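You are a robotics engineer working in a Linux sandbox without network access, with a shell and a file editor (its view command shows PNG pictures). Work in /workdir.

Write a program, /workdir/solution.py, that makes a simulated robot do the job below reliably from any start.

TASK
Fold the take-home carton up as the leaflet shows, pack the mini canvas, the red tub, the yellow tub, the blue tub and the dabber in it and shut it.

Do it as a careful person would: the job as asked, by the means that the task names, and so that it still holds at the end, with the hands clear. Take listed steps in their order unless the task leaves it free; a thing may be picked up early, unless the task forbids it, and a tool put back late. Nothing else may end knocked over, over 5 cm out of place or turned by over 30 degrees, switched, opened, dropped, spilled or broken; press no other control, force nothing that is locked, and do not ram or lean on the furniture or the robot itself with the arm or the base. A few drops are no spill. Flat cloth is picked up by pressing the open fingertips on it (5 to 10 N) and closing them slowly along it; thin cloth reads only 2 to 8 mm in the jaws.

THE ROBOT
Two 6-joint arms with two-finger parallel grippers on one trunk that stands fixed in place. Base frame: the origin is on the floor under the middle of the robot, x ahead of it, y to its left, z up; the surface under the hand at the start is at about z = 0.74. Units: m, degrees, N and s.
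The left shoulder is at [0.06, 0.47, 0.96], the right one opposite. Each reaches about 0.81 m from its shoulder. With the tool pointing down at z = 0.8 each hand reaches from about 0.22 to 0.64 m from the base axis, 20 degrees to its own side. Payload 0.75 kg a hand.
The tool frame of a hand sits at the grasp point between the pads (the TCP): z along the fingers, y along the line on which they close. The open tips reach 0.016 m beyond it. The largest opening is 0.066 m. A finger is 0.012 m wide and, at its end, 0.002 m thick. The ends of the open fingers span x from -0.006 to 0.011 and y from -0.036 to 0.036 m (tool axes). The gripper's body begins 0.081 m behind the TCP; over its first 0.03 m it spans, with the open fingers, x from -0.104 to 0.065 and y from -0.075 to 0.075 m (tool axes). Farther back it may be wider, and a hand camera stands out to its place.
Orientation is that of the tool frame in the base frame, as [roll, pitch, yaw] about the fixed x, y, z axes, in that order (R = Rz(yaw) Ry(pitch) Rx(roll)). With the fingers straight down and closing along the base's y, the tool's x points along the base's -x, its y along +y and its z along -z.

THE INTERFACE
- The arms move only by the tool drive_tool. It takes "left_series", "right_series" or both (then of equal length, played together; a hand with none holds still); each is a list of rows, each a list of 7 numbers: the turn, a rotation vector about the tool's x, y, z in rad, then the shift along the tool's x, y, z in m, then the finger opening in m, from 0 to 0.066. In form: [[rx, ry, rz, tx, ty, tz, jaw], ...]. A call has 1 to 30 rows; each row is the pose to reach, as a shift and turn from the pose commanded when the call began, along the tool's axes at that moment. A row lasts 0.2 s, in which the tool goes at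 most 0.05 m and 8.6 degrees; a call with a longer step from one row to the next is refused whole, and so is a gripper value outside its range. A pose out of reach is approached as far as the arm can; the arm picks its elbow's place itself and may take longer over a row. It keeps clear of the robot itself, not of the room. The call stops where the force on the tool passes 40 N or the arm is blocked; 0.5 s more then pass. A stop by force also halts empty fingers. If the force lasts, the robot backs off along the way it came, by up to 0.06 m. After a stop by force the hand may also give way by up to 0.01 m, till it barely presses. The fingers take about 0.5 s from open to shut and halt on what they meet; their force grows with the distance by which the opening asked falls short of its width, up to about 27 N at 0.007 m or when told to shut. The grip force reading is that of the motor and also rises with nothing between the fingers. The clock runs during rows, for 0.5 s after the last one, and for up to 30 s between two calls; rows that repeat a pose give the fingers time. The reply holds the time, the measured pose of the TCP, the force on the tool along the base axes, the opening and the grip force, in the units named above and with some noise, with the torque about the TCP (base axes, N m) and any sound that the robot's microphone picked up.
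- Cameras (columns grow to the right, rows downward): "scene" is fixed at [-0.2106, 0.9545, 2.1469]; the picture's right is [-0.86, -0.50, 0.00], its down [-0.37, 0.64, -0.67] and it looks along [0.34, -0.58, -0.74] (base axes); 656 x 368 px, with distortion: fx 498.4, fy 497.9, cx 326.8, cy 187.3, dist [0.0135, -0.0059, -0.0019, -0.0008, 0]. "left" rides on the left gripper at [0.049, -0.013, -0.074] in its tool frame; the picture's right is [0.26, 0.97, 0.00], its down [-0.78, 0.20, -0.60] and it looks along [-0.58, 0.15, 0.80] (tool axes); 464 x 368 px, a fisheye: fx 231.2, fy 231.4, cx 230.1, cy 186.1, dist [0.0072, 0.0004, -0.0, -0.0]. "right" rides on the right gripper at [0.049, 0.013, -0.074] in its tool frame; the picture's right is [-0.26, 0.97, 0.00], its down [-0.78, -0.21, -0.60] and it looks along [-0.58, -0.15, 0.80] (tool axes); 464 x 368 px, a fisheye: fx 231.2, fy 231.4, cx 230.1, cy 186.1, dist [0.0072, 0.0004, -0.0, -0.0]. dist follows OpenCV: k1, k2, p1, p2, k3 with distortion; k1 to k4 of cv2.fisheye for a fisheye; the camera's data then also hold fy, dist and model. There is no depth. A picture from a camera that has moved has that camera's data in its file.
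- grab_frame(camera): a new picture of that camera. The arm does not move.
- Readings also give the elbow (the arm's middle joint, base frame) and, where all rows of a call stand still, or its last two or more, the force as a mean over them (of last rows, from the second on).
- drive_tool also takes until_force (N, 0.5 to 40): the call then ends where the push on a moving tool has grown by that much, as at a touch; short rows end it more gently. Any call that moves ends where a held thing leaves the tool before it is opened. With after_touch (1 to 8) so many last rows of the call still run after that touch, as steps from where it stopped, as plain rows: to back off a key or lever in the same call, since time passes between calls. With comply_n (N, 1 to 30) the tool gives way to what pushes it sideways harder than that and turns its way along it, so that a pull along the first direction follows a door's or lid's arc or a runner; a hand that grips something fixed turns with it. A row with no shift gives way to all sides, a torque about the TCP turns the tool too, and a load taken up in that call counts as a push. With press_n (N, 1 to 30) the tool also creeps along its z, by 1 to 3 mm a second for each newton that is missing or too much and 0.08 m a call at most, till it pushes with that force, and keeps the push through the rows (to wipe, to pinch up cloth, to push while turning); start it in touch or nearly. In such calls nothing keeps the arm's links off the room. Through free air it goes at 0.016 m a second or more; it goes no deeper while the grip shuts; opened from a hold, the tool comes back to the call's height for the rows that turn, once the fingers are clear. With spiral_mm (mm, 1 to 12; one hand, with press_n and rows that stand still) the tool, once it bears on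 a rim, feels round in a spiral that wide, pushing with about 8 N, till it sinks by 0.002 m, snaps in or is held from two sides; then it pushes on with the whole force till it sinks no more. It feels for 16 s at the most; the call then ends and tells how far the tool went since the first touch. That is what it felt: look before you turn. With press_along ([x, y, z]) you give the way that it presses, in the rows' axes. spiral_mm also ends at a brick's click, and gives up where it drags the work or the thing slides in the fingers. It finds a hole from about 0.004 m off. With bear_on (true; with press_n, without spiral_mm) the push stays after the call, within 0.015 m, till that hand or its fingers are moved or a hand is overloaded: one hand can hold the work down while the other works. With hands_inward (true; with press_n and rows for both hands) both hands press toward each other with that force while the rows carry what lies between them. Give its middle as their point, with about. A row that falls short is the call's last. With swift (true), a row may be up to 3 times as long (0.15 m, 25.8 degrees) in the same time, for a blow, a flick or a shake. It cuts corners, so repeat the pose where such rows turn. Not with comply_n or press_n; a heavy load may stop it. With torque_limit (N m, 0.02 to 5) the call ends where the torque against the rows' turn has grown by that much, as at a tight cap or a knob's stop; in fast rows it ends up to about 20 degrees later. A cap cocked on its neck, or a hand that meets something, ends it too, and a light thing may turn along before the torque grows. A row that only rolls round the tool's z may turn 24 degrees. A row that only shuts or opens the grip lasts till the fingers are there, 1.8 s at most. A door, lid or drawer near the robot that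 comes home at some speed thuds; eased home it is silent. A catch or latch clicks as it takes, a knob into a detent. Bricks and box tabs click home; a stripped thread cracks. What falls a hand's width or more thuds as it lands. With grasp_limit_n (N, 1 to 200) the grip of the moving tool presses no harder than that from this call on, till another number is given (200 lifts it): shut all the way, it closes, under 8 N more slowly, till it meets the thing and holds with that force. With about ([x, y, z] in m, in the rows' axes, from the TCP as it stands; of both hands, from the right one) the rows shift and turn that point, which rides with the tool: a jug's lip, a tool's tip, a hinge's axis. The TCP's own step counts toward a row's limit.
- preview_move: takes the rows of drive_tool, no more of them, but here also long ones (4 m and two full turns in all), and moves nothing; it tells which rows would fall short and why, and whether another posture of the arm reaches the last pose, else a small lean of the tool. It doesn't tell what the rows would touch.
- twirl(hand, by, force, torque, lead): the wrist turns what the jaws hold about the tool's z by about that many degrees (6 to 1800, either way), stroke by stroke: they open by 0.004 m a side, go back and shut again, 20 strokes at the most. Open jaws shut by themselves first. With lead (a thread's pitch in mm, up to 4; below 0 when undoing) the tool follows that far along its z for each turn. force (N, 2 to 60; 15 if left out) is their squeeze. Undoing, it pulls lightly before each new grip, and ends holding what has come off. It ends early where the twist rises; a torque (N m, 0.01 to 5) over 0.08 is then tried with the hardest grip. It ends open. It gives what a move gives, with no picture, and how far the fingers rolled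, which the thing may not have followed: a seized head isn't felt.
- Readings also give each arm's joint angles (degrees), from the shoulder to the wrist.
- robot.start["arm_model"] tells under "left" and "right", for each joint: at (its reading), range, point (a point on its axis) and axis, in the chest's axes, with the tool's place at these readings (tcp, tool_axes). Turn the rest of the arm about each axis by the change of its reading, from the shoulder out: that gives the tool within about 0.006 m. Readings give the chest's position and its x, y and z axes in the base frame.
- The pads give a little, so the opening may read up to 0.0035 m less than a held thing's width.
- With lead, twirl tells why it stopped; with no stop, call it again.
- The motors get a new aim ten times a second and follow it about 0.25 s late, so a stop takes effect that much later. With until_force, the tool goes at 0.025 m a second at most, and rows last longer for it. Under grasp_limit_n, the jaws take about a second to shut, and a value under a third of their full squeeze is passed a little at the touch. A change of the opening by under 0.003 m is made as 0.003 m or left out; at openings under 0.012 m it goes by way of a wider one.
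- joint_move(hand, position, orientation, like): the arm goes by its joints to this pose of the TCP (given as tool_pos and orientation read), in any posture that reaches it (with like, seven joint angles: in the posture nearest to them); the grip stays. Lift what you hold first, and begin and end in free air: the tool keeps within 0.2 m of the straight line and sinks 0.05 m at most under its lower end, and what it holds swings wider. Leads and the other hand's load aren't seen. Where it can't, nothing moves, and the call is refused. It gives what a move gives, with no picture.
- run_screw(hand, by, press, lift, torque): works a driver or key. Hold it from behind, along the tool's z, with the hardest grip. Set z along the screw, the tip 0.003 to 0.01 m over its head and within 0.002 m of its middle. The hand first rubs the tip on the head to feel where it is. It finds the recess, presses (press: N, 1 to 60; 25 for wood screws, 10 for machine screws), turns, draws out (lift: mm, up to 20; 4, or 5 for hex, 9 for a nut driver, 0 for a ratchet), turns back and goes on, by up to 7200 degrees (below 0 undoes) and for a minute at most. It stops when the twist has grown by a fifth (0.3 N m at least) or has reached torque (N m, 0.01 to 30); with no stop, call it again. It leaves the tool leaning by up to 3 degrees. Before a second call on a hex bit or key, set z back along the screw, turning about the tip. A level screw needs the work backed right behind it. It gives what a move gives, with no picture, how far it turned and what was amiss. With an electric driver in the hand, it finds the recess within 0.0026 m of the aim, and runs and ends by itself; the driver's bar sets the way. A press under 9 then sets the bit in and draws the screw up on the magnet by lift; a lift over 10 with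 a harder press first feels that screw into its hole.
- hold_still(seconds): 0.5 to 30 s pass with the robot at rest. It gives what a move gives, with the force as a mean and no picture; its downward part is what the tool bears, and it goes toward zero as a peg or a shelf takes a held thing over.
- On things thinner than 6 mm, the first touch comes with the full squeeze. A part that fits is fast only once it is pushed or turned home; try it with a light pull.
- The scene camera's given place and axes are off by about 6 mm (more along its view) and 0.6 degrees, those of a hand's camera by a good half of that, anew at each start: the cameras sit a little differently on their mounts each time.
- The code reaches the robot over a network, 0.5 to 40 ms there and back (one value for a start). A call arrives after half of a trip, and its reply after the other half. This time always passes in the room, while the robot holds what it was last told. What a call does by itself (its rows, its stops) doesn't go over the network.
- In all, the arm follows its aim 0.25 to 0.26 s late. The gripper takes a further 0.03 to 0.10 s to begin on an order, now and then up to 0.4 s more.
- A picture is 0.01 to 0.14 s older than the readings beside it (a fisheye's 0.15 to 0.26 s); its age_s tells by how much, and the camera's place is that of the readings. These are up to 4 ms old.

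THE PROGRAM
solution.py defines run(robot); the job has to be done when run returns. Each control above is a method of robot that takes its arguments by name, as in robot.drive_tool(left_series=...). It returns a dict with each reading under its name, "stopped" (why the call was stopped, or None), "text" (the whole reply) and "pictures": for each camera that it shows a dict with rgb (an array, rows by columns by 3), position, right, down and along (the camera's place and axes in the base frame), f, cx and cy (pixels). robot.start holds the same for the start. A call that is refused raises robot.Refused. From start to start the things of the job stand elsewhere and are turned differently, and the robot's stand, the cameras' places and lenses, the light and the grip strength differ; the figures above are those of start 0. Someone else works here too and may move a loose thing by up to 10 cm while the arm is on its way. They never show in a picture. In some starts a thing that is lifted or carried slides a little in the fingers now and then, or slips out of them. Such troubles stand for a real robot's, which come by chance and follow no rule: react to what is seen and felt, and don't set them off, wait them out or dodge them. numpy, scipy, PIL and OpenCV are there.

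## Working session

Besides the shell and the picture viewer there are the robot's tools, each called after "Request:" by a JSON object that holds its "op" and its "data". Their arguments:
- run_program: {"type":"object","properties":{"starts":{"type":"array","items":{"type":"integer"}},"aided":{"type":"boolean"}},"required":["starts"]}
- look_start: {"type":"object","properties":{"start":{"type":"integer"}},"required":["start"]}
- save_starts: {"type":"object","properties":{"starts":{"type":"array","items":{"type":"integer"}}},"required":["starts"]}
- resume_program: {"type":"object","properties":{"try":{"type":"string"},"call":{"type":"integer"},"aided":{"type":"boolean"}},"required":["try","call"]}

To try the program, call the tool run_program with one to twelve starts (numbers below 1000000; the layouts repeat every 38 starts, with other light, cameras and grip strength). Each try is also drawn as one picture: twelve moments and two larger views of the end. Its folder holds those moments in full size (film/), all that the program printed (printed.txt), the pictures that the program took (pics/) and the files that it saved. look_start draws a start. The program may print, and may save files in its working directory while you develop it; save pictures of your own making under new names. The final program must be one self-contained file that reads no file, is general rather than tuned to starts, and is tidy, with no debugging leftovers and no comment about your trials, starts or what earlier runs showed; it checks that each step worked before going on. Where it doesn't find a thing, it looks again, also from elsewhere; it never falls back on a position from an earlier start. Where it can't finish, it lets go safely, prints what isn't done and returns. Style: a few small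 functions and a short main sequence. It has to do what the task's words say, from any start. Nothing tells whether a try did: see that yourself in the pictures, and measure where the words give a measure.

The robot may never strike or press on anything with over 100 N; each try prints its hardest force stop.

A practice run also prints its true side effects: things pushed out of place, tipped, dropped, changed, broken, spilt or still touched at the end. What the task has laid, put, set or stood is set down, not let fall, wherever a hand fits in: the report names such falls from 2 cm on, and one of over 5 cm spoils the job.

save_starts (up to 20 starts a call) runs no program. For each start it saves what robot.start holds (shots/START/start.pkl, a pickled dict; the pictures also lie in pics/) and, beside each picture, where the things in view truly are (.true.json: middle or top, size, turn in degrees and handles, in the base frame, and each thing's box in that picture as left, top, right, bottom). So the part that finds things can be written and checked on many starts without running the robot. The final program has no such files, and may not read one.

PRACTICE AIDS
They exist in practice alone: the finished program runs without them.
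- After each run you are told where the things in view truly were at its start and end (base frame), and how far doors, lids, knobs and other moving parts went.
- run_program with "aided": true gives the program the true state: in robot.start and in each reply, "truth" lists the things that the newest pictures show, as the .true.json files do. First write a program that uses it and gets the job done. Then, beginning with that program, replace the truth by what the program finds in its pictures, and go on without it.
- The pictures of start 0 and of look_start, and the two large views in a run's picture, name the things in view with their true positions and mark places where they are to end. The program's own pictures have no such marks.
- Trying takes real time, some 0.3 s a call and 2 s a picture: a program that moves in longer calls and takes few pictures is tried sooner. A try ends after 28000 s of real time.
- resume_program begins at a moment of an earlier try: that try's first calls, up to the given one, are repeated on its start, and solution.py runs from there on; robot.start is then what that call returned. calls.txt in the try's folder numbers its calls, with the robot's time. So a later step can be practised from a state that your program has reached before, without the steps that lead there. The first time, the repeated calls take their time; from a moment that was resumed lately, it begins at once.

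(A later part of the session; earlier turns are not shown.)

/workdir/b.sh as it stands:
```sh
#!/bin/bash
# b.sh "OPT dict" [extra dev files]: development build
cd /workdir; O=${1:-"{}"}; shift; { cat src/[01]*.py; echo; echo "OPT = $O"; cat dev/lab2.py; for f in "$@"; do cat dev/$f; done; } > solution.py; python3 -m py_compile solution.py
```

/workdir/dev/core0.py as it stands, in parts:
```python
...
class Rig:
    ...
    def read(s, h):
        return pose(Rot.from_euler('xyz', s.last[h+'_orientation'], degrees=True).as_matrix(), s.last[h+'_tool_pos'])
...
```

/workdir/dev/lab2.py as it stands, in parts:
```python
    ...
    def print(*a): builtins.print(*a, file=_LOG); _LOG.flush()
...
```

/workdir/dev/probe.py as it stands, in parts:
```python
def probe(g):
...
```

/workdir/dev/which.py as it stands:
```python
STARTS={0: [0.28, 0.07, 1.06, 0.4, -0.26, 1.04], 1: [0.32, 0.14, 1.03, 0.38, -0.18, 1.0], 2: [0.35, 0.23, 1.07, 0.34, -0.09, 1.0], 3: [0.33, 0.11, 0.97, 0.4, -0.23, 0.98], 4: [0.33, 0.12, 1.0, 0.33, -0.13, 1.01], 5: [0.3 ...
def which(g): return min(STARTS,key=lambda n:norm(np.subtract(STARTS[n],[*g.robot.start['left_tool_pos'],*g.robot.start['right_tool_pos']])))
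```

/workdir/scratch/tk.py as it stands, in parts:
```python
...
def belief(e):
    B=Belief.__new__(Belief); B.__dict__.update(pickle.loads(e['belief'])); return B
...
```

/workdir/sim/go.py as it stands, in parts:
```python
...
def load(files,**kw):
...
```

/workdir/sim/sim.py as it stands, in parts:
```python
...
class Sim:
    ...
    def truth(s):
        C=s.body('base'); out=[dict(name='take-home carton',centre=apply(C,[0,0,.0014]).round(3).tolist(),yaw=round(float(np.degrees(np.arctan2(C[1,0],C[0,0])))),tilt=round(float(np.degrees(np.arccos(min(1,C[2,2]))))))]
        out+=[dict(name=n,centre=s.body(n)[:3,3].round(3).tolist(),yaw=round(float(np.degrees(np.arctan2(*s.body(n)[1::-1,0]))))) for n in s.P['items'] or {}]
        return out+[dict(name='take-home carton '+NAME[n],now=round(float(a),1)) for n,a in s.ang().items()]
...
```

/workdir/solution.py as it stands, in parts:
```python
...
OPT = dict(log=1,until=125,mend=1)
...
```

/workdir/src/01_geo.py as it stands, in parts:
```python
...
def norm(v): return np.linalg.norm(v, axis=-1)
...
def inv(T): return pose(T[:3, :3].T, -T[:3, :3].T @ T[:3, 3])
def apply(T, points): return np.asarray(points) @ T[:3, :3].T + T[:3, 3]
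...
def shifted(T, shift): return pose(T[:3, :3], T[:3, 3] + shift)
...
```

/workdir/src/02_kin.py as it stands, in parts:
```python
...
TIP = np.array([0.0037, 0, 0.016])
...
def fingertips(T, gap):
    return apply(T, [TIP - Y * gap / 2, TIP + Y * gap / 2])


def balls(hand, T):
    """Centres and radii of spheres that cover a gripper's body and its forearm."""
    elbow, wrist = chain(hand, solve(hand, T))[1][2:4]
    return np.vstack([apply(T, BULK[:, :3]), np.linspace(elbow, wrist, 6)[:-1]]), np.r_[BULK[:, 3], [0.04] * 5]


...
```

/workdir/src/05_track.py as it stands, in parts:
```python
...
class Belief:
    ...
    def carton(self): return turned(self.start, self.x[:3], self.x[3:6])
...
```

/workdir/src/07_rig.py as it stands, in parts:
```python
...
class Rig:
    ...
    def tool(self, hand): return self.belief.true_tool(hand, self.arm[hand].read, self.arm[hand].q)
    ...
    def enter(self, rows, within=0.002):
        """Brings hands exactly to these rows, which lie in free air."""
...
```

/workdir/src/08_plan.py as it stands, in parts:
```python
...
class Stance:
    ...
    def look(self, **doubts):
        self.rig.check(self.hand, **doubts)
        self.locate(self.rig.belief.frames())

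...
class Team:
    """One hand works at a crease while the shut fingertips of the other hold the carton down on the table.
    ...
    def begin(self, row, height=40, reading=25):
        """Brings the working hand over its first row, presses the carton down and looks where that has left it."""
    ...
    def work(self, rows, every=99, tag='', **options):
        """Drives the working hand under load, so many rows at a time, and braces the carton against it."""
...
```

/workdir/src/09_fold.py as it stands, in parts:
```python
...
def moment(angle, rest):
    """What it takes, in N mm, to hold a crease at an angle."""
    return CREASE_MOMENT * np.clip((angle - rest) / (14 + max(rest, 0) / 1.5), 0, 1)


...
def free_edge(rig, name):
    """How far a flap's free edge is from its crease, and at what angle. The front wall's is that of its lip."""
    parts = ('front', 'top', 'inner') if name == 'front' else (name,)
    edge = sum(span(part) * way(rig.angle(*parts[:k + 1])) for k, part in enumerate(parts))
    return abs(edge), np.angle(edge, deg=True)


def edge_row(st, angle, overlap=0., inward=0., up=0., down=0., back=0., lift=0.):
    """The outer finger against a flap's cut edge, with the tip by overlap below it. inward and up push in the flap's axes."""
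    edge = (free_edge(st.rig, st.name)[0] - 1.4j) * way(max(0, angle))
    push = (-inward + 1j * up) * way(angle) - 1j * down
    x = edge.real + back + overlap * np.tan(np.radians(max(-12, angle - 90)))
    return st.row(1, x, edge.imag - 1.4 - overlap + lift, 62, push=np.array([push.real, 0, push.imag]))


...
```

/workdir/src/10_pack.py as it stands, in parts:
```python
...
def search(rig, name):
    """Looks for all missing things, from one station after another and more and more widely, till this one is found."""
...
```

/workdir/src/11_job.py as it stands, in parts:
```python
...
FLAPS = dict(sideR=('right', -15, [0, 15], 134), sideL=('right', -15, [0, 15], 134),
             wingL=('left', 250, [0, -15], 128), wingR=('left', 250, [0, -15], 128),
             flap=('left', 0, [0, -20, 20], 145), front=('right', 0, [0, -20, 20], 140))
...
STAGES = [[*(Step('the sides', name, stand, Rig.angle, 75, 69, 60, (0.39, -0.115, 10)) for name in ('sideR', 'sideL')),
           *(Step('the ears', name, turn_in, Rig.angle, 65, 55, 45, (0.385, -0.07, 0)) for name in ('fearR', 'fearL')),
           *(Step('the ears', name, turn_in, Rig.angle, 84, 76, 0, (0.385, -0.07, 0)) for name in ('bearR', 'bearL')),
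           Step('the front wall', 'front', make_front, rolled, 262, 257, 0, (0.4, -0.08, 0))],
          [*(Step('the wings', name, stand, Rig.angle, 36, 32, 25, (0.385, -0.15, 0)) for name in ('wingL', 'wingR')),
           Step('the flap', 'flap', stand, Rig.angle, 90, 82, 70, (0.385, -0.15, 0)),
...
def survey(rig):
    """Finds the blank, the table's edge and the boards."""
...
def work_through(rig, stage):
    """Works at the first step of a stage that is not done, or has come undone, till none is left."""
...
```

```bash
cd /workdir; cat > scratch/pr.py <<'E'
import pickle,re,numpy as np
exec(open('src/01_geo.py').read()); exec(open('src/02_kin.py').read())
P=pickle.load(open('runs/039_start0/probe.pkl','rb'))
STAND = np.array([0.183, 0.83])
rows=[]
for i,(paths,t) in enumerate(P):
    if i%2==0: continue
    h=list(paths)[0]; m=re.search(r"\(row (\d+): the arm would meet the robot's body; short by ([\d.]+)",t)
    if not m:
        if 'every' in t: 
            T=paths[h][-1]; c,r=balls(h,T); g=(norm(np.clip(c[:,[0,2]]-STAND,0,None))-r); print('free',h,T[:3,3].round(3),round(1000*g.min()),g.argmin())
        continue
    k=int(m[1])-1; T=shifted(paths[h][k],X*float(m[2])); c,r=balls(h,T)
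    g=(norm(np.clip(c[:,[0,2]]-STAND,0,None))-r); tips=fingertips(T,.03)
    rows.append((h,T)); 
    print(h[0],k,T[:3,3].round(3),'room',round(1000*g.min()),g.argmin(),'tipx',tips[:,0].min().round(3),'z',T[:3,2].round(2),'x',T[:3,0].round(2))
E
python3 scratch/pr.py | sort -k8 | head -110
```

```text
l 17 [ 0.24  -0.008  0.761] room -1 0 tipx 0.225 z [ 0.01  0.05 -1.  ] x [-0.16  0.99  0.05]
r 19 [ 0.223 -0.169  0.758] room -1 8 tipx 0.21 z [-0.1  -0.14 -0.98] x [-0.84 -0.51  0.16]
r 18 [ 0.231 -0.004  0.755] room -1 8 tipx 0.217 z [-0.07  0.05 -1.  ] x [-0.71 -0.7   0.02]
r 14 [ 0.269 -0.04   0.776] room -16 7 tipx 0.267 z [ 0.5   0.07 -0.86] x [-0.72  0.6  -0.36]
r 17 [ 0.237 -0.179  0.759] room -2 4 tipx 0.223 z [-0.1   0.25 -0.96] x [ 0.38 -0.89 -0.26]
r 17 [ 0.241 -0.077  0.773] room -3 0 tipx 0.23 z [ 0.1   0.29 -0.95] x [-0.78  0.62  0.11]
r 14 [ 0.261 -0.164  0.772] room -3 0 tipx 0.252 z [ 0.27  0.06 -0.96] x [-0.6   0.79 -0.12]
r 7 [ 0.325 -0.048  0.766] room -3 5 tipx 0.33 z [ 0.41 -0.17 -0.9 ] x [ 0.85 -0.28  0.44]
r 15 [ 0.258 -0.208  0.763] room -7 4 tipx 0.247 z [ 0.18 -0.37 -0.91] x [-0.63 -0.76  0.18]
r 7 [ 0.32  -0.006  0.757] room -7 5 tipx 0.322 z [ 0.47 -0.11 -0.87] x [ 0.71 -0.54  0.45]
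r 20 [ 0.221 -0.344  0.764] room -7 8 tipx 0.212 z [-0.09 -0.3  -0.95] x [-0.97  0.25  0.01]
l 13 [ 0.269 -0.015  0.763] room -8 0 tipx 0.258 z [ 0.25 -0.04 -0.97] x [-0.29  0.95 -0.12]
r 19 [ 0.225 -0.149  0.793] room -8 8 tipx 0.216 z [ 0.1  -0.56 -0.82] x [-0.84  0.39 -0.37]
r 18 [ 0.235 -0.305  0.757] room -8 8 tipx 0.228 z [ 0.01 -0.02 -1.  ] x [-0.96 -0.28 -0.01]
r 12 [ 0.28  -0.295  0.758] room -9 4 tipx 0.272 z [ 0.37 -0.22 -0.9 ] x [-0.34 -0.94  0.08]
l 14 [ 0.266 -0.004  0.777] room 0 0 tipx 0.263 z [ 0.34  0.04 -0.94] x [0.59 0.77 0.25]
r 18 [ 0.236 -0.155  0.755] room 0 4 tipx 0.223 z [-0.05 -0.31 -0.95] x [ 0.41 -0.88  0.26]
r 18 [ 0.231 -0.192  0.771] room 0 5 tipx 0.218 z [-0.14  0.46 -0.88] x [0.53 0.78 0.32]
r 23 [0.191 0.001 0.783] room 22 0 tipx 0.182 z [-0.26  0.14 -0.96] x [-0.96  0.01  0.27]
l 23 [0.192 0.245 0.797] room 20 0 tipx 0.183 z [-0.22  0.41 -0.89] x [-0.97 -0.18  0.16]
l 22 [0.202 0.288 0.797] room 36 0 tipx 0.192 z [-0.16  0.07 -0.98] x [-0.95  0.25  0.17]
l 21 [0.206 0.224 0.773] room 22 0 tipx 0.193 z [-0.47 -0.21 -0.86] x [ 0.69  0.51 -0.51]
r 21 [0.205 0.01  0.785] room 3 0 tipx 0.197 z [-0.14  0.5  -0.85] x [-0.97  0.08  0.21]
l 20 [0.214 0.125 0.797] room 50 0 tipx 0.201 z [-0.3   0.1  -0.95] x [ 0.67  0.74 -0.13]
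l 18 [0.233 0.151 0.761] room 8 0 tipx 0.216 z [-0.13  0.   -0.99] x [-0.18  0.98  0.03]
l 19 [0.222 0.189 0.773] room 22 0 tipx 0.222 z [ 0.05  0.13 -0.99] x [0.96 0.28 0.09]
l 17 [0.237 0.139 0.792] room 31 0 tipx 0.223 z [ 0.    0.19 -0.98] x [0.2  0.96 0.19]
l 19 [0.227 0.234 0.797] room 30 0 tipx 0.225 z [ 0.1  -0.08 -0.99] x [0.89 0.45 0.05]
l 16 [0.253 0.343 0.798] room 20 0 tipx 0.244 z [ 0.26  0.25 -0.93] x [0.23 0.92 0.31]
l 15 [0.261 0.106 0.791] room 3 0 tipx 0.253 z [ 0.39 -0.22 -0.89] x [-0.24  0.91 -0.33]
l 12 [0.281 0.317 0.784] room -3 0 tipx 0.275 z [ 0.41  0.32 -0.86] x [0.21 0.88 0.42]
l 10 [0.294 0.204 0.798] room -7 0 tipx 0.291 z [ 0.59 -0.19 -0.78] x [-0.15  0.93 -0.34]
l 19 [0.222 0.145 0.77 ] room 1 0 tipx 0.21 z [-0.1   0.38 -0.92] x [-0.89  0.39  0.25]
r 13 [ 0.269 -0.008  0.781] room 1 0 tipx 0.26 z [ 0.34 -0.26 -0.9 ] x [-0.38  0.84 -0.39]
l 21 [0.208 0.064 0.793] room 51 1 tipx 0.195 z [-0.42  0.14 -0.9 ] x [ 0.7   0.68 -0.21]
l 17 [0.243 0.154 0.79 ] room 10 0 tipx 0.231 z [ 0.16  0.38 -0.91] x [-0.11  0.92  0.36]
r 17 [ 0.237 -0.371  0.768] room 10 4 tipx 0.227 z [-0.01 -0.06 -1.  ] x [ 0.57 -0.82  0.04]
r 22 [ 0.202 -0.013  0.792] room 13 4 tipx 0.198 z [-0.25  0.4  -0.88] x [ 0.93 -0.14 -0.33]
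r 23 [ 0.19  -0.01   0.799] room 15 0 tipx 0.181 z [-0.25  0.51 -0.82] x [-0.96 -0.22  0.16]
l 22 [0.201 0.311 0.77 ] room 15 4 tipx 0.204 z [-0.05  0.02 -1.  ] x [ 1.   -0.   -0.05]
r 21 [ 0.211 -0.278  0.766] room 15 4 tipx 0.21 z [-0.07 -0.07 -1.  ] x [ 0.97 -0.25 -0.05]
r 22 [ 0.201 -0.081  0.777] room 16 4 tipx 0.2 z [-0.17  0.14 -0.97] x [ 0.97 -0.13 -0.19]
r 18 [ 0.234 -0.334  0.798] room 17 0 tipx 0.219 z [-0.04  0.43 -0.9 ] x [-0.57  0.74  0.37]
l 22 [0.2   0.398 0.77 ] room 19 6 tipx 0.196 z [-0.25  0.4  -0.88] x [ 0.94  0.33 -0.12]
r 19 [ 0.228 -0.305  0.768] room 19 8 tipx 0.21 z [-0.21  0.09 -0.97] x [-0.54 -0.84  0.04]
r 15 [ 0.256 -0.227  0.768] room 2 0 tipx 0.244 z [ 0.17 -0.04 -0.99] x [-0.52  0.85 -0.12]
r 17 [ 0.237 -0.065  0.766] room 2 4 tipx 0.223 z [-0.   -0.13 -0.99] x [-0.65 -0.75  0.1 ]
r 19 [ 0.229 -0.398  0.774] room 20 0 tipx 0.211 z [-0.19  0.13 -0.97] x [-0.31  0.93  0.19]
l 15 [0.253 0.163 0.8  ] room 20 0 tipx 0.243 z [ 0.3  -0.17 -0.94] x [-0.29  0.92 -0.26]
r 19 [ 0.225 -0.123  0.796] room 22 0 tipx 0.213 z [-0.01  0.25 -0.97] x [-0.83  0.53  0.15]
r 18 [ 0.236 -0.159  0.784] room 22 7 tipx 0.222 z [-0. -0. -1.] x [-0.63  0.77  0.  ]
l 19 [0.222 0.244 0.78 ] room 25 0 tipx 0.203 z [-0.27  0.32 -0.91] x [-0.06  0.94  0.35]
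r 20 [ 0.215 -0.204  0.774] room 27 0 tipx 0.195 z [-0.36 -0.23 -0.91] x [-0.04  0.97 -0.22]
r 21 [ 0.212 -0.179  0.767] room 27 4 tipx 0.193 z [-0.5   0.09 -0.86] x [ 0.25 -0.94 -0.24]
r 18 [ 0.23  -0.06   0.789] room 28 0 tipx 0.214 z [-0.06  0.11 -0.99] x [-0.52  0.85  0.12]
l 20 [ 0.215 -0.035  0.792] room 28 4 tipx 0.198 z [-0.28 -0.26 -0.92] x [-0.73 -0.57  0.38]
r 21 [ 0.207 -0.252  0.787] room 29 4 tipx 0.195 z [-0.4   0.2  -0.89] x [ 0.74 -0.5  -0.45]
r 19 [ 0.229 -0.214  0.794] room 29 4 tipx 0.214 z [-0.07  0.32 -0.94] x [ 0.14 -0.93 -0.33]
r 18 [ 0.237 -0.277  0.793] room 29 4 tipx 0.223 z [ 0.03 -0.06 -1.  ] x [-0.48 -0.88  0.04]
r 20 [ 0.214 -0.188  0.764] room 3 0 tipx 0.218 z [ 0.15 -0.21 -0.97] x [ 0.98 -0.07  0.16]
r 18 [ 0.235 -0.284  0.791] room 30 0 tipx 0.221 z [ 0. -0. -1.] x [ 0.19  0.98 -0.  ]
r 22 [ 0.202 -0.045  0.779] room 30 4 tipx 0.197 z [-0.25 -0.1  -0.96] x [ 0.91 -0.35 -0.21]
r 23 [ 0.197 -0.352  0.786] room 30 7 tipx 0.184 z [-0.45  0.05 -0.89] x [-0.87 -0.25  0.42]
r 22 [ 0.2   -0.249  0.798] room 31 8 tipx 0.188 z [-0.22 -0.2  -0.96] x [-0.93  0.35  0.14]
r 21 [ 0.207 -0.347  0.797] room 35 4 tipx 0.189 z [-0.4  -0.24 -0.88] x [-0.72 -0.52  0.47]
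l 21 [0.21  0.187 0.76 ] room 36 7 tipx 0.19 z [-0.65 -0.01 -0.76] x [-0.54  0.71  0.45]
r 19 [ 0.221 -0.255  0.799] room 39 5 tipx 0.219 z [ 0.1  -0.2  -0.97] x [ 0.87 -0.46  0.19]
r 16 [ 0.254 -0.202  0.791] room 4 7 tipx 0.246 z [ 0.37 -0.14 -0.92] x [-0.5   0.8  -0.33]
l 23 [0.189 0.159 0.785] room 13 4 tipx 0.188 z [-0.26  0.33 -0.91] x [ 0.97  0.09 -0.24]
l 19 [0.222 0.068 0.795] room 35 4 tipx 0.204 z [-0.26 -0.45 -0.85] x [ 0.05 -0.89  0.46]
l 19 [0.227 0.212 0.781] room 27 4 tipx 0.21 z [-0.15 -0.05 -0.99] x [-0.03 -1.    0.06]
l 19 [0.227 0.197 0.798] room 43 4 tipx 0.212 z [-0.12 -0.06 -0.99] x [ 0.28 -0.96  0.02]
l 18 [0.235 0.059 0.774] room 11 4 tipx 0.218 z [-0.12 -0.29 -0.95] x [-0.39 -0.87  0.31]
l 18 [0.233 0.236 0.773] room 19 4 tipx 0.218 z [-0.13 -0.32 -0.94] x [ 0.32 -0.91  0.27]
l 17 [0.24  0.248 0.787] room 25 4 tipx 0.226 z [ 0.03  0.01 -1.  ] x [-0.49 -0.87 -0.03]
r 17 [0.242 0.035 0.756] room -2 4 tipx 0.228 z [ 0.03  0.3  -0.95] x [-0.48 -0.83 -0.28]
l 17 [0.245 0.042 0.755] room -1 4 tipx 0.232 z [ 0.03 -0.03 -1.  ] x [-0.63 -0.77 -0.  ]
r 17 [0.239 0.045 0.765] room -5 4 tipx 0.239 z [ 0.17  0.28 -0.95] x [ 0.89 -0.45  0.02]
r 11 [0.293 0.08  0.785] room -9 4 tipx 0.29 z [ 0.55  0.3  -0.78] x [ 0.21 -0.95 -0.22]
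r 23 [ 0.198 -0.279  0.788] room 40 3 tipx 0.191 z [-0.33 -0.14 -0.93] x [ 0.89 -0.38 -0.26]
r 23 [ 0.192 -0.239  0.793] room 44 3 tipx 0.184 z [-0.55  0.35 -0.76] x [ 0.82  0.41 -0.4 ]
r 21 [ 0.209 -0.18   0.791] room 5 0 tipx 0.201 z [-0.08  0.46 -0.88] x [-0.98  0.15  0.17]
l 21 [ 0.206 -0.059  0.792] room 5 4 tipx 0.197 z [-0.16 -0.57 -0.81] x [-0.97 -0.06  0.23]
r 17 [ 0.244 -0.1    0.778] room 5 4 tipx 0.232 z [ 0.18 -0.13 -0.98] x [-0.01 -0.99  0.13]
l 17 [0.241 0.291 0.763] room -1 5 tipx 0.229 z [-0.18 -0.57 -0.8 ] x [ 0.63 -0.69  0.35]
l 10 [0.296 0.118 0.772] room -2 5 tipx 0.301 z [ 0.23  0.39 -0.89] x [0.96 0.07 0.28]
r 17 [ 0.244 -0.037  0.775] room 7 0 tipx 0.231 z [ 0.13 -0.12 -0.98] x [-0.19  0.97 -0.14]
l 17 [ 0.242 -0.021  0.769] room 7 4 tipx 0.227 z [ 0.02  0.02 -1.  ] x [-0.24 -0.97 -0.03]
r 23 [0.192 0.004 0.759] room -4 7 tipx 0.18 z [-0.47  0.34 -0.82] x [-0.88 -0.26  0.4 ]
l 23 [0.194 0.339 0.758] room -1 7 tipx 0.183 z [-0.34  0.07 -0.94] x [-0.93 -0.19  0.32]
l 23 [0.197 0.316 0.768] room 6 7 tipx 0.184 z [-0.41  0.23 -0.88] x [-0.89 -0.3   0.33]
r 22 [0.198 0.033 0.799] room 33 7 tipx 0.188 z [-0.13  0.15 -0.98] x [-0.96 -0.28  0.09]
l 21 [0.205 0.317 0.777] room 26 7 tipx 0.189 z [-0.44 -0.04 -0.9 ] x [-0.8   0.46  0.38]
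l 21 [0.212 0.27  0.798] room 43 7 tipx 0.194 z [-0.36 -0.07 -0.93] x [-0.65  0.73  0.2 ]
l 20 [0.216 0.128 0.795] room 23 7 tipx 0.196 z [-0.37 -0.5  -0.78] x [-0.42  0.84 -0.34]
l 21 [0.21  0.061 0.798] room 18 7 tipx 0.199 z [-0.07  0.35 -0.93] x [-0.88 -0.47 -0.11]
l 20 [0.219 0.137 0.778] room 34 7 tipx 0.199 z [-0.36 -0.06 -0.93] x [-0.35  0.93  0.07]
l 19 [0.224 0.195 0.798] room 28 7 tipx 0.213 z [ 0.06 -0.07 -1.  ] x [-0.82  0.57 -0.09]
l 19 [0.228 0.119 0.795] room 30 7 tipx 0.214 z [-0.01 -0.   -1.  ] x [-0.7   0.71  0.01]
l 17 [0.24  0.043 0.783] room 16 7 tipx 0.225 z [ 0.02 -0.24 -0.97] x [-0.46  0.86 -0.22]
l 14 [0.263 0.109 0.756] room -13 7 tipx 0.26 z [ 0.32 -0.1  -0.94] x [-0.88  0.33 -0.34]
l 21 [0.207 0.365 0.797] room 51 8 tipx 0.188 z [-0.59  0.05 -0.8 ] x [-0.66 -0.6   0.45]
l 22 [0.204 0.187 0.786] room 36 8 tipx 0.189 z [-0.47 -0.05 -0.88] x [-0.82 -0.34  0.46]
l 21 [0.207 0.096 0.789] room 34 8 tipx 0.19 z [-0.43 -0.11 -0.9 ] x [-0.77  0.57  0.29]
l 22 [0.2   0.152 0.792] room 20 8 tipx 0.195 z [ 0.03 -0.2  -0.98] x [-0.99  0.11 -0.05]
l 19 [0.222 0.104 0.798] room 30 8 tipx 0.211 z [ 0.04  0.03 -1.  ] x [-0.83 -0.56 -0.05]
l 19 [0.228 0.232 0.757] room -4 8 tipx 0.216 z [-0.06  0.01 -1.  ] x [-0.85 -0.53  0.05]
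l 17 [0.242 0.389 0.799] room 9 8 tipx 0.228 z [ 0.07  0.58 -0.81] x [-0.44 -0.72 -0.54]
l 17 [0.242 0.024 0.768] room -4 8 tipx 0.231 z [ 0.13  0.11 -0.99] x [-0.75 -0.64 -0.17]
l 15 [0.257 0.083 0.766] room -23 8 tipx 0.254 z [ 0.38  0.19 -0.9 ] x [-0.84 -0.34 -0.42]
```

```bash
cd /workdir; cat > scratch/pr.py <<'E'
import pickle,re,numpy as np
exec(open('src/01_geo.py').read()); exec(open('src/02_kin.py').read())
from scipy.optimize import least_squares
P=pickle.load(open('runs/039_start0/probe.pkl','rb'))
rows=[];pairs=[]
for i,(paths,t) in enumerate(P):
    if i%2==0:
        if 'joint' in t or 'body' in t: continue
        ms=re.findall(r"\(row (\d+): the arm would meet the other arm; short by ([\d.]+)",t)
        if ms: k=min(int(m[0]) for m in ms)-1; pairs.append((1,{h:paths[h][k] for h in paths}))
        elif 'every' in t: pairs.append((0,{h:paths[h][-1] for h in paths}))
        continue
    h=list(paths)[0]; m=re.search(r"\(row (\d+): the arm would meet the robot's body; short by ([\d.]+)",t)
    if m: k=int(m[1])-1; rows.append((h,shifted(paths[h][k],X*float(m[2]))))
def model(p):
    S=np.array([p[0],p[1]]); out=[]
    for h,T in rows:
        c,r=balls(h,T); c=np.vstack([c,apply(T,[[0,0,p[2]],[0,p[4],p[5]],[0,-p[4],p[5]]])]); r=np.r_[r+p[7],p[3],p[6],p[6]]
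        out.append((norm(np.clip(c[:,[0,2]]-S,0,None))-r).min())
    return 1000*np.array(out)
for p0 in ([.183,.83,0,.02,.03,-.04,.02,0],[.17,.85,-.01,.03,.02,-.03,.03,0]):
    s=least_squares(model,p0,loss='soft_l1',x_scale=.01); e=model(s.x); print(s.x.round(4),np.percentile(e,[0,5,25,50,75,95,100]).round())
e=model([.183,.83,-.01,.03,.02,-.03,.03,0]);print(np.percentile(e,[0,5,25,50,75,95,100]).round())
for hit,at in pairs:
    (c,r),(d,s)=balls('left',at['left']),balls('right',at['right']); G=norm(c[:,None]-d)-r[:,None]-s
    print(hit,round(1000*G.min()),np.unravel_index(G.argmin(),G.shape)[0],np.unravel_index(G.argmin(),G.shape)[1],round(1000*norm((at['left']-at['right'])[:3,3])),end=' | ')
E
python3 scratch/pr.py
```

```text
[ 0.1756  0.8356  0.1707 -0.      0.0364 -0.0547  0.0299 -0.0024] [-13.  -7.  -1.   0.   1.   4.   9.]
[ 0.1756  0.8358  0.1951 -0.      0.0366 -0.0546  0.0296 -0.0025] [-13.  -7.  -1.   0.   1.   4.   9.]
[-23. -19.  -8.  -3.   2.   8.  13.]
0 -32 4 6 0 | 0 -35 6 0 0 | 1 -27 6 4 40 | 0 -39 7 3 0 | 0 -46 8 7 0 | 0 -30 2 4 0 | 1 -31 4 4 80 | 0 -48 9 5 0 | 1 -29 3 7 50 | 0 -39 1 2 0 | 0 -34 4 4 0 | 0 -39 3 3 0 | 0 -62 6 6 0 | 0 -53 10 10 0 | 0 -36 7 8 0 | 1 -39 4 6 70 | 0 -41 2 3 0 | 0 -36 6 6 0 | 1 -35 4 6 20 | 0 -45 3 8 0 | 1 -30 1 1 0 | 0 -43 1 1 0 | 0 -38 8 3 0 | 1 5 5 4 100 | 0 -49 5 9 0 | 0 -55 10 10 0 | 0 -13 0 7 0 | 1 -19 0 3 70 | 1 -24 5 5 40 | 1 -35 3 7 40 | 0 -40 9 5 0 | 0 -40 3 8 0 | 0 -68 10 10 0 | 1 -14 6 7 100 | 1 -42 6 5 120 | 0 -42 6 5 0 | 0 -38 1 2 0 | 1 6 0 6 170 | 1 -27 2 4 30 | 1 -25 5 5 130 | 0 -37 2 1 0 | 0 -43 7 3 0 | 0 -36 7 2 0 | 1 -18 1 0 120 | 0 -29 3 4 0 | 1 -16 4 5 40 | 0 -28 0 2 0 | 1 -9 5 5 70 | 0 -51 15 10 0 | 0 -36 1 7 0 | 0 -32 2 3 0 | 1 14 0 9 160 | 1 -39 6 4 20 | 1 -23 6 4 40 | 1 -17 5 0 20 | 0 -51 10 10 0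 | 0 -34 6 0 0 | 0 -29 8 3 0 | 0 -40 1 2 0 | 0 -29 4 3 0 | 0 -75 10 10 0 | 0 -42 1 1 0 | 0 -30 1 8 0 | 0 -41 7 1 0 | 0 -33 8 4 0 | 1 -13 8 5 110 | 0 -24 4 4 0 | 0 -28 8 3 0 | 0 -26 2 1 0 | 0 -43 10 10 0 | 
```

```bash
cd /workdir; for n in 1 4 5 8 9 12 3 7 11 2 6 10; do awk -v n=$n '/^ACT/{on=($3=="start_flap"); if(on) printf "\n%s %s ",n,$2} on&&/stances/{printf "ln%s sd%s ",$7,$11} on&&/ edge | up /{sub(/^ #[0-9]+ /,""); sub(/\| hold/,"h"); sub(/\| \[.*/,""); sub(/gap [0-9.]+/,"g"); printf "%s",$0} on&&/^  ->/{printf "=> %s %s %s %s %s %s",$4,$5,$6,$7,$8,$9}' runs/039_start$n/log.txt; done | sed 's/  */ /g; s/ | / /g' | cut -c1-230
```

```text
1 sideL ln0 sd1 edge r [-107 -17 4] e[3 -2 1] F[-17 -5 10] g/6 h 27 up r [-99 -17 32] e[-1 -2 -5] F[-13 -3 -4] g/6 h 26 sideL=36 => [ 0.442 -0.073] 16 sideL=15(15) 
1 sideR ln0 sd1 edge r [105 -15 6] e[-4 -0 3] F[0 -7 1] g/8 h 27 sideL=77 fearL=-1 bearL=-1 up r [67 0 20] e[-28 16 -18] F[16 8 -4] g/0 h 27 => [ 0.372 -0.117] 10 
1 sideR ln8 sd1 edge r [107 -11 6] e[-2 -1 2] F[7 -4 0] g/8 h 30 up r [62 7 21] e[-33 18 -17] F[13 7 -4] g/0 h 27 => [ 0.37 -0.119] 8 
4 sideR ln0 sd-1 edge r [107 -14 6] e[-2 1 2] F[17 2 -4] g/8 h 33 up r [54 -4 25] e[-42 11 -14] F[7 9 -5] g/0 h 22 => [ 0.395 -0.146] -16 
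4 sideR ln0 sd1 edge r [108 -16 4] e[-1 -1 1] F[20 7 -0] g/6 h 31 up r [55 -5 24] e[-40 11 -14] F[7 9 -5] g/0 h 29 => [ 0.393 -0.149] -17 
4 sideR ln0 sd1 edge r [107 -17 5] e[-2 -1 1] F[22 10 -4] g/7 h 33 up r [53 -4 27] e[-42 12 -11] F[6 9 -5] g/0 h 28 sideR=11 => [ 0.396 -0.154] -17 sideR=10(11) 
5 sideL ln0 sd-1 edge r [-107 -14 1] e[2 1 -3] F[-14 -3 4] g/5 h 26 up r [-102 -14 24] e[-5 1 -14] F[-11 1 -7] g/5 h 25 sideL=29 => [ 0.439 -0.085] 18 sideL=10(11) 
8 sideR ln16 sd1 edge r [108 -8 6] e[-2 3 1] F[17 3 -2] g/8 h 29 up r [48 3 19] e[-47 14 -21] F[9 9 -4] g/0 h 23 => [ 0.375 -0.062] -6 
8 sideR ln8 sd1 edge r [108 -11 5] e[-1 -0 1] F[25 11 -1] g/8 h 23 up r [48 4 19] e[-48 15 -19] F[9 12 -4] g/0 h 19 => [ 0.373 -0.066] -7 
8 sideR ln0 sd1 edge r [108 -14 4] e[-1 1 1] F[21 11 1] g/6 h 30 up r [50 0 20] e[-46 16 -18] F[10 13 -4] g/0 h 30 => [ 0.37 -0.071] -9 
8 sideR ln0 sd1 edge r [107 -15 4] e[-2 -0 1] F[21 9 -1] g/7 h 29 up r [49 -2 23] e[-47 14 -15] F[9 12 -5] g/0 h 27 => [ 0.367 -0.078] -11 
8 sideR ln0 sd-1 edge r [107 -13 4] e[-2 2 1] F[23 12 -3] g/8 h 32 up r [94 -21 32] e[-3 -6 -6] F[19 8 -2] g/6 h 28 sideR=34 => [ 0.362 -0.082] -13 sideR=11(10) 
12 sideR ln0 sd1 edge r [106 -15 6] e[-2 0 3] F[0 -7 1] g/8 h 30 up r [64 3 20] e[-31 19 -17] F[16 9 -4] g/0 h 27 => [ 0.372 -0.119] 8 
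12 sideR ln8 sd1 edge r [106 -9 5] e[-2 1 2] F[21 3 -2] g/7 h 26 up r [60 6 21] e[-34 17 -16] F[12 8 -4] g/0 h 20 => [ 0.365 -0.126] 6 
12 sideR ln0 sd1 edge r [107 -17 5] e[-1 -1 2] F[21 5 -0] g/6 h 27 up r [60 -2 20] e[-35 15 -17] F[13 9 -4] g/0 h 23 sideR=3 => [ 0.363 -0.133] 5 ln15 sd-1 => [ 0.368 -0.125] 7 
12 sideR ln0 sd-1 edge r [107 -15 4] e[-2 1 1] F[7 -2 6] g/6 h 30 up r [87 -30 20] e[-8 -14 -18] F[26 5 -5] g/7 h 22 sideR=20 => [ 0.358 -0.14 ] 3 sideR=5(6)ln0 sd-1 => [ 0.376 -0.124] 8 
3 front ln0 sd-1 edge r [-1 -164 4] e[-1 1 0] F[-4 -16 5] g/6 h 31 up r [-14 -115 70] e[-14 23 -4] F[-2 -2 -5] g/0 h 29 top=5 => [ 0.478 -0.108] -6 
3 front ln0 sd-1 edge r [-3 -163 4] e[-3 2 -0] F[-6 -16 6] g/6 h 30 up r [-5 -126 72] e[-5 12 -1] F[1 -5 -3] g/1 h 30 front=30 top=26 inner=13 => [ 0.482 -0.11 ] -6 front=12(11)
3 flap ln0 sd1 edge l [-4 333 2] e[-3 -2 -2] F[-2 14 6] g/6 h 32 up l [-3 323 31] e[-3 -2 -0] F[-3 12 1] g/5 h 28 flap=45 => [ 0.489 -0.11 ] -7 flap=16(15)
7 front ln0 sd-1 edge r [-1 -164 3] e[-1 1 -1] F[-4 -12 5] g/6 h 27 up r [-12 -87 60] e[-11 51 -14] F[2 1 -4] g/0 h 21 top=13 inner=2 => [ 0.468 -0.058] 28 front=6(0) top=1(13)
7 flap ln0 sd1 edge l [1 338 3] e[0 2 -2] F[-4 22 17] g/9 h 24 up l [3 330 28] e[2 4 -4] F[-1 15 -2] g/6 h 22 flap=38 => [ 0.472 -0.056] 25 flap=16(16) 
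11 front ln0 sd-1 edge r [ 3 -164 4] e[4 0 1] F[-1 -13 6] g/6 h 26 up r [-8 -121 73] e[-8 17 -1] F[-1 -2 -5] g/0 h 28 => [ 0.391 -0.12 ] 1 
11 front ln0 sd-1 edge r [ 1 -164 4] e[1 1 0] F[-10 -18 11] g/7 h 26 up r [-2 -128 73] e[-2 10 0] F[1 -5 -4] g/2 h 32 front=28 top=27 inner=13 => [ 0.392 -0.122] 1 front=13(10) top=4(11)
11 flap ln0 sd1 edge l [0 334 5] e[0 -3 -0] F[-4 15 4] g/5 h 34 up l [0 319 38] e[-0 -8 6] F[-2 13 2] g/4 h 28 flap=54 => [ 0.394 -0.116] 0 flap=23(22) 
2 wingL ln0 sd1 edge l [-95 251 5] e[2 1 1] F[-22 8 10] g/7 h 27 up l [-88 251 28] e[-2 1 -4] F[-15 2 -3] g/6 h 30 wingL=36 => [ 0.379 -0.121] -6 wingL=16(14) 
2 wingR ln0 sd-1 edge l [94 254 5] e[-2 4 1] F[6 5 -0] g/7 h 30 wingL=48 up l [85 256 30] e[-1 6 -2] F[25 -6 0] g/6 h 29 wingR=38 => [ 0.382 -0.114] -4 wingR=14(14) 
6 wingL ln0 sd1 edge l [-98 250 6] e[-2 0 2] F[-24 2 25] g/10 h 25 up l [-74 255 32] e[11 5 -1] F[-1 0 -5] g/0 h 31 => [ 0.36 -0.083] -22 ln0 sd-1 => [ 0.34 -0.147] -8 
6 wingL ln0 sd-1 edge l [-94 254 -1] e[2 3 -4] F[-14 3 5] g/5 h 25 up l [-88 255 22] e[-1 4 -10] F[-10 -1 -8] g/4 h 23 wingL=35 => [ 0.342 -0.138] -9 wingL=15(14) 
10 wingL ln0 sd-1 edge l [-95 253 4] e[1 3 1] F[-18 8 13] g/7 h 21 up l [-87 253 27] e[-1 2 -4] F[-14 2 -5] g/6 h 20 wingL=36 => [ 0.395 -0.141] -1 wingL=16(14) 
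10 wingR ln-8 sd-1 edge l [95 246 5] e[-1 0 2] F[16 -2 2] g/7 h 31 wingL=48 up l [47 225 22] e[-37 -22 -9] F[6 -6 -1] g/0 h 27 wingR=9 => [ 0.4 -0.132] 1 wingR=8(7) awk: fatal: cannot open file `runs/039_start9/log.txt' for reading: No such file or directory
```

```bash
cd /workdir; cat > dev/t_seat.py <<'E'
VAR = [(3, 10, -7), (7, 10, -7), (11, 10, -7), (7, 14, -7), (7, 10, -16), (7, 10, 3)]
def start_flap(rig, name, hand, alongs, hold):
    n = which(rig)
    def path(st): return [edge_row(st, angle) for angle in (0, 22, 45)]
    for lean in (-16, -8, 0, 8, 16): rig.tried[('start_flap', hand, name, lean, (1, -1)[n % 2])] = 5
    team = Team(rig, hand, name, path, alongs, hold, tilts=(-7,), leans=(-8, 0, 8), cost=0.5)
    yield team.score
    st, length, arm = team.worker, free_edge(rig, name)[0], team.arm
    team.begin(edge_row(st, 0, back=5, lift=5), reading=27)
    def z(): return 1000 * (apply(inv(rig.belief.carton()) @ rig.tool(hand), TIP + st.side * Y * arm.gap / 2))
    rig.outcomes = [{}]
    while rig.robot.clock < OPT['until']:
        TR[0] += 1; down, push, st.tilt = VAR[(TR[0] + n // 2) % len(VAR)]
        st.enter(edge_row(st, 0, back=7, lift=6)); st.look(shift=.005); st.enter(edge_row(st, 0, back=5, lift=4)); a0 = rig.truth[name]['now']; c0 = rig.truth['carton']['centre']
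        team.work([edge_row(st, 0, 0, 0, 0, d, back) for d, back in ((down / 2, 4), (down, 3))]); z0 = z()
        team.work([edge_row(st, 0, 0, inward, 0, down, back) for inward, back in ((0, -1), (6, 0), (push, 0), (push, 0))]); z1 = z(); g1 = arm.grip; F1 = norm(arm.force)
        team.work([edge_row(st, 0, 0, push, 0, down / 2)] + [edge_row(st, angle, 0, push, moment(angle, 0) / length) for angle in (1, 4, 9, 14, 14)]); z2 = z()
        print(f"TRIAL {n} {name} sd{st.side} ln{st.lean} d{down} p{push} t{st.tilt} a0={a0:.0f} z {z0[2]:.1f} {z1[2]:.1f} {z2[2]:.1f} x {z0[0]:.0f} {z1[0]:.0f} {z2[0]:.0f} g {g1:.0f} {arm.grip:.0f} F {F1:.0f} ang {rig.truth[name]['now'] if name in rig.fresh else -99:.0f} shift {1000 * norm(np.subtract(c0, rig.truth['carton']['centre'])):.0f}")
        team.work([edge_row(st, 10, 0, 0.5 * push, lift=3), edge_row(st, 10, back=4, lift=3), edge_row(st, 10, back=14, lift=3)])
        if rig.truth[name]['now'] > 3: break
TR = [0]
def stand(rig, name):
    hand, along, beside, inside = FLAPS[name]
    if rig.truth[name]['now'] > 3 and rig.tried['start_flap']: raise KeyboardInterrupt
    return start_flap(rig, name, hand, [along], (name, along + np.array(beside), inside))
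def main(g):
    n = which(g); survey(g); S = {(x.what, x.name): x for st in STAGES for x in st}
    steps = [(S['the wings', 'wingR'] if n in (2, 7, 11) else S['the sides', 'sideR'])._replace(action=stand)]
    STAGES[0] += steps; work_through(g, steps); print('FINISHED')
E
./b.sh "dict(log=0,until=110,mend=1)" which.py t_seat.py; sed -n 1,200p sim/go.py | head -60; grep -n "def layout" -A12 sim/*.py | head -30
```

```text
"""python3 sim/go.py file.py ['kw=..'] : runs main() of dev/file in the local model"""
import sys,glob,time as _t; sys.path.insert(0,'/workdir/sim')
from sim import *
from states import *
PARTS=('geo1','cam0','model0','kin0','track0','rig2')
def load(files,**kw):
    ns={}; fold=kw.pop('fold',None); opts=kw.pop('opts',{}); resume=kw.pop('resume',None)
    s=Sim(**kw)
    if fold: s.setfold(fold); s.wait(.1)
    s.start=s.reply(None); s.start['pictures']={h:s.picture(h) for h in HANDS}; ns['SIM']=s; ns['OPT']=opts
    for fn in [*sorted(glob.glob('/workdir/src/[01]*.py')),*('/workdir/dev/'+f.replace('.py','')+'.py' for f in ['lab2',*files] if f!='-')]:
        exec(compile(open(fn).read(),fn,'exec'),ns)
    if resume:
        st,d=pickle.load(open(f'/workdir/scratch/marks/{resume}.pkl','rb')); s.restore(st); ns['RESUME']=(int(resume.lstrip('abcdefghijklmnopqrstuvwxyz_')),d)
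    class T:
        sleep=staticmethod(s.wait)
    ns['time']=T
    return s,ns
if __name__=='__main__':
    kw=eval('dict(%s)'%(sys.argv[2] if len(sys.argv)>2 else '')); cols=kw.pop('cols',4); t=_t.time()
    s,ns=load(sys.argv[1].split(','),**kw); ns['run'](s)
    if s.frames: s.sheet(cols)
    print('wall',round(_t.time()-t,1),'peak',round(s.peak))
sim/states.py:10:def layout(n):
sim/states.py-11-    import numpy as np
sim/states.py-12-    T={}
sim/states.py-13-    for f in _g.glob(f'/workdir/shots/{n}/pics/*.true.json'): T.update({t['name']:t for t in json.load(open(f))['things']})
sim/states.py-14-    items={k:(*T[k]['centre'][:2],T[k]['yaw']) for k in ('mini canvas','red tub','yellow tub','blue tub','dabber') if k in T}
sim/states.py-15-    c=T['take-home carton']; B=[]
sim/states.py-16-    for names in (('red tub','yellow tub','blue tub'),('mini canvas','dabber')):
sim/states.py-17-        P=np.array([items[k][:2] for k in names if k in items])
sim/states.py-18-        if len(P)>1:
sim/states.py-19-            d=P[-1]-P[0]
sim/states.py-20-            if len(P)==3: d=max((a-b for a in P for b in P),key=np.linalg.norm)
sim/states.py-21-            B.append((*P.mean(0),np.degrees(np.arctan2(d[1],d[0]))-90))
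sim/states.py-22-    return dict(C=(*c['centre'][:2],c['yaw']),items=items,boards=B,edge=EDGES[n])
```

```bash
cd /workdir; timeout 300 python3 sim/go.py which,t_seat "**layout(8),off=1,mu_f=.7,mu_c=.45,opts=dict(log=0,until=40)" 2>&1 | tail -12 | cut -c1-200; cat sim/states.py | head -9; cat sim/batch.py
```

```text
 see 17 r 0.93 0.93x129 
TRIAL 3 sideR sd1 ln8 d11 p10 t-7 a0=0 z 1.3 1.3 11.6 x 142 142 139 g 3 5 F 14 ang 12 shift 0
 see 25 r 0.93 0.93x132 
TRIAL 3 sideR sd1 ln8 d7 p14 t-7 a0=0 z 1.3 1.4 10.9 x 143 140 139 g 5 7 F 15 ang 11 shift 0
 see 33 r 0.94 0.94x156 
TRIAL 3 sideR sd1 ln8 d7 p10 t-16 a0=0 z 24.6 20.1 18.8 x 146 99 94 g 0 0 F 4 ang 0 shift 0
 see 41 r 0.94 0.94x124 
TRIAL 3 sideR sd1 ln8 d7 p10 t3 a0=0 z 7.5 7.5 4.4 x 146 141 97 g 0 0 F 13 ang 0 shift 0
 see 51 lr 0.93 0.87x206 0.93x375 
  -> 51 t=43 [ 0.377 -0.054] -5
== mark 51 end
wall 21.1 peak 27
EARS=dict(sideL=75,sideR=75,fearL=98,fearR=98,bearL=98,bearR=98)
EARS2=dict(sideL=66,sideR=66,fearL=85,fearR=85,bearL=85,bearR=85)
def E(S,e=85,**k): return dict(sideL=S,sideR=S,fearL=e,fearR=e,bearL=e,bearR=e,**k)
def TRAY(**k): return dict(sideL=89,sideR=89,fearL=89,fearR=89,bearL=89,bearR=89,front=90,top=90,inner=90,**k)
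def PRE(**k): return dict(sideL=88,sideR=89,fearL=85,fearR=86,bearL=85,bearR=85,front=14,**k)
def CAM(S=94,e=-40,**k): return dict(sideL=S,sideR=S,fearL=e,fearR=e,bearL=e,bearR=e,**k)

import json,glob as _g
EDGES=[.258,.205,.255,.35,.254,.307,.278,.25,.268,.264,.257,.257,.23,.257,.21,.268,.307,.275,.275,.268]
"""python3 sim/batch.py files 'base kw' 'var1' 'var2' ... ; prints lines matching GREP for each"""
import sys,io,os,re,contextlib,time; sys.path.insert(0,'/workdir/sim')
os.environ['OMP_NUM_THREADS']=os.environ['OPENBLAS_NUM_THREADS']='1'
from multiprocessing import Pool
from go import *
import cv2; cv2.setNumThreads(1)
def one(a):
    k,var=a; kw={**eval('dict(%s)'%sys.argv[2]),**eval('dict(%s)'%var)}; kw.pop('cols',0); out=io.StringIO()
    opts=dict(kw.pop('opts',{}),**kw.pop('o',{}),id='abcdefghijklmnopqrstuvwxyz'[k]+'_')
    with contextlib.redirect_stdout(out):
        s,ns=load(sys.argv[1].split(','),opts=opts,**kw); ns['run'](s)
    open(f'/workdir/scratch/batch{k}.txt','w').write(out.getvalue())
    C=s.body('base'); pat=os.environ.get('GREP','^(UPSET|WRONG|MENDED|GAVEUP|ERROR|FINI)|Error|!!')
    lines=[l[:int(os.environ.get('W',150))] for l in out.getvalue().split('\n') if re.search(pat,l)]
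    return f'--{k} {var}: t={s.d.time:.0f} at {C[:2,3].round(3)} {np.degrees(np.arctan2(C[1,0],C[0,0])):.0f} peak {s.peak:.0f} '+' '.join(f'{n}={a:.0f}' for n,a in s.ang().items() if abs(a)>1.5)+''.join('\n   '+l for l in lines)
if __name__=='__main__':
    with Pool(2) as p:
        for r in p.imap(one,list(enumerate(sys.argv[3:]))): print(r,flush=True)
```

```bash
cd /workdir; python3 - <<'E'
s=open('dev/t_seat.py').read()
s=s.replace("VAR = [(3, 10, -7), (7, 10, -7), (11, 10, -7), (7, 14, -7), (7, 10, -16), (7, 10, 3)]","VAR = [(3, 10, 1), (7, 10, 1), (11, 10, 1), (7, 14, 1), (7, 7, 1), (11, 14, 1)]")
s=s.replace("down, push, st.tilt = VAR","down, push, up = VAR").replace(" t{st.tilt}","")
open('dev/t_seat.py','w').write(s)
E
./b.sh "dict(log=0,until=110,mend=1)" which.py t_seat.py
```

```text
(no output)
```

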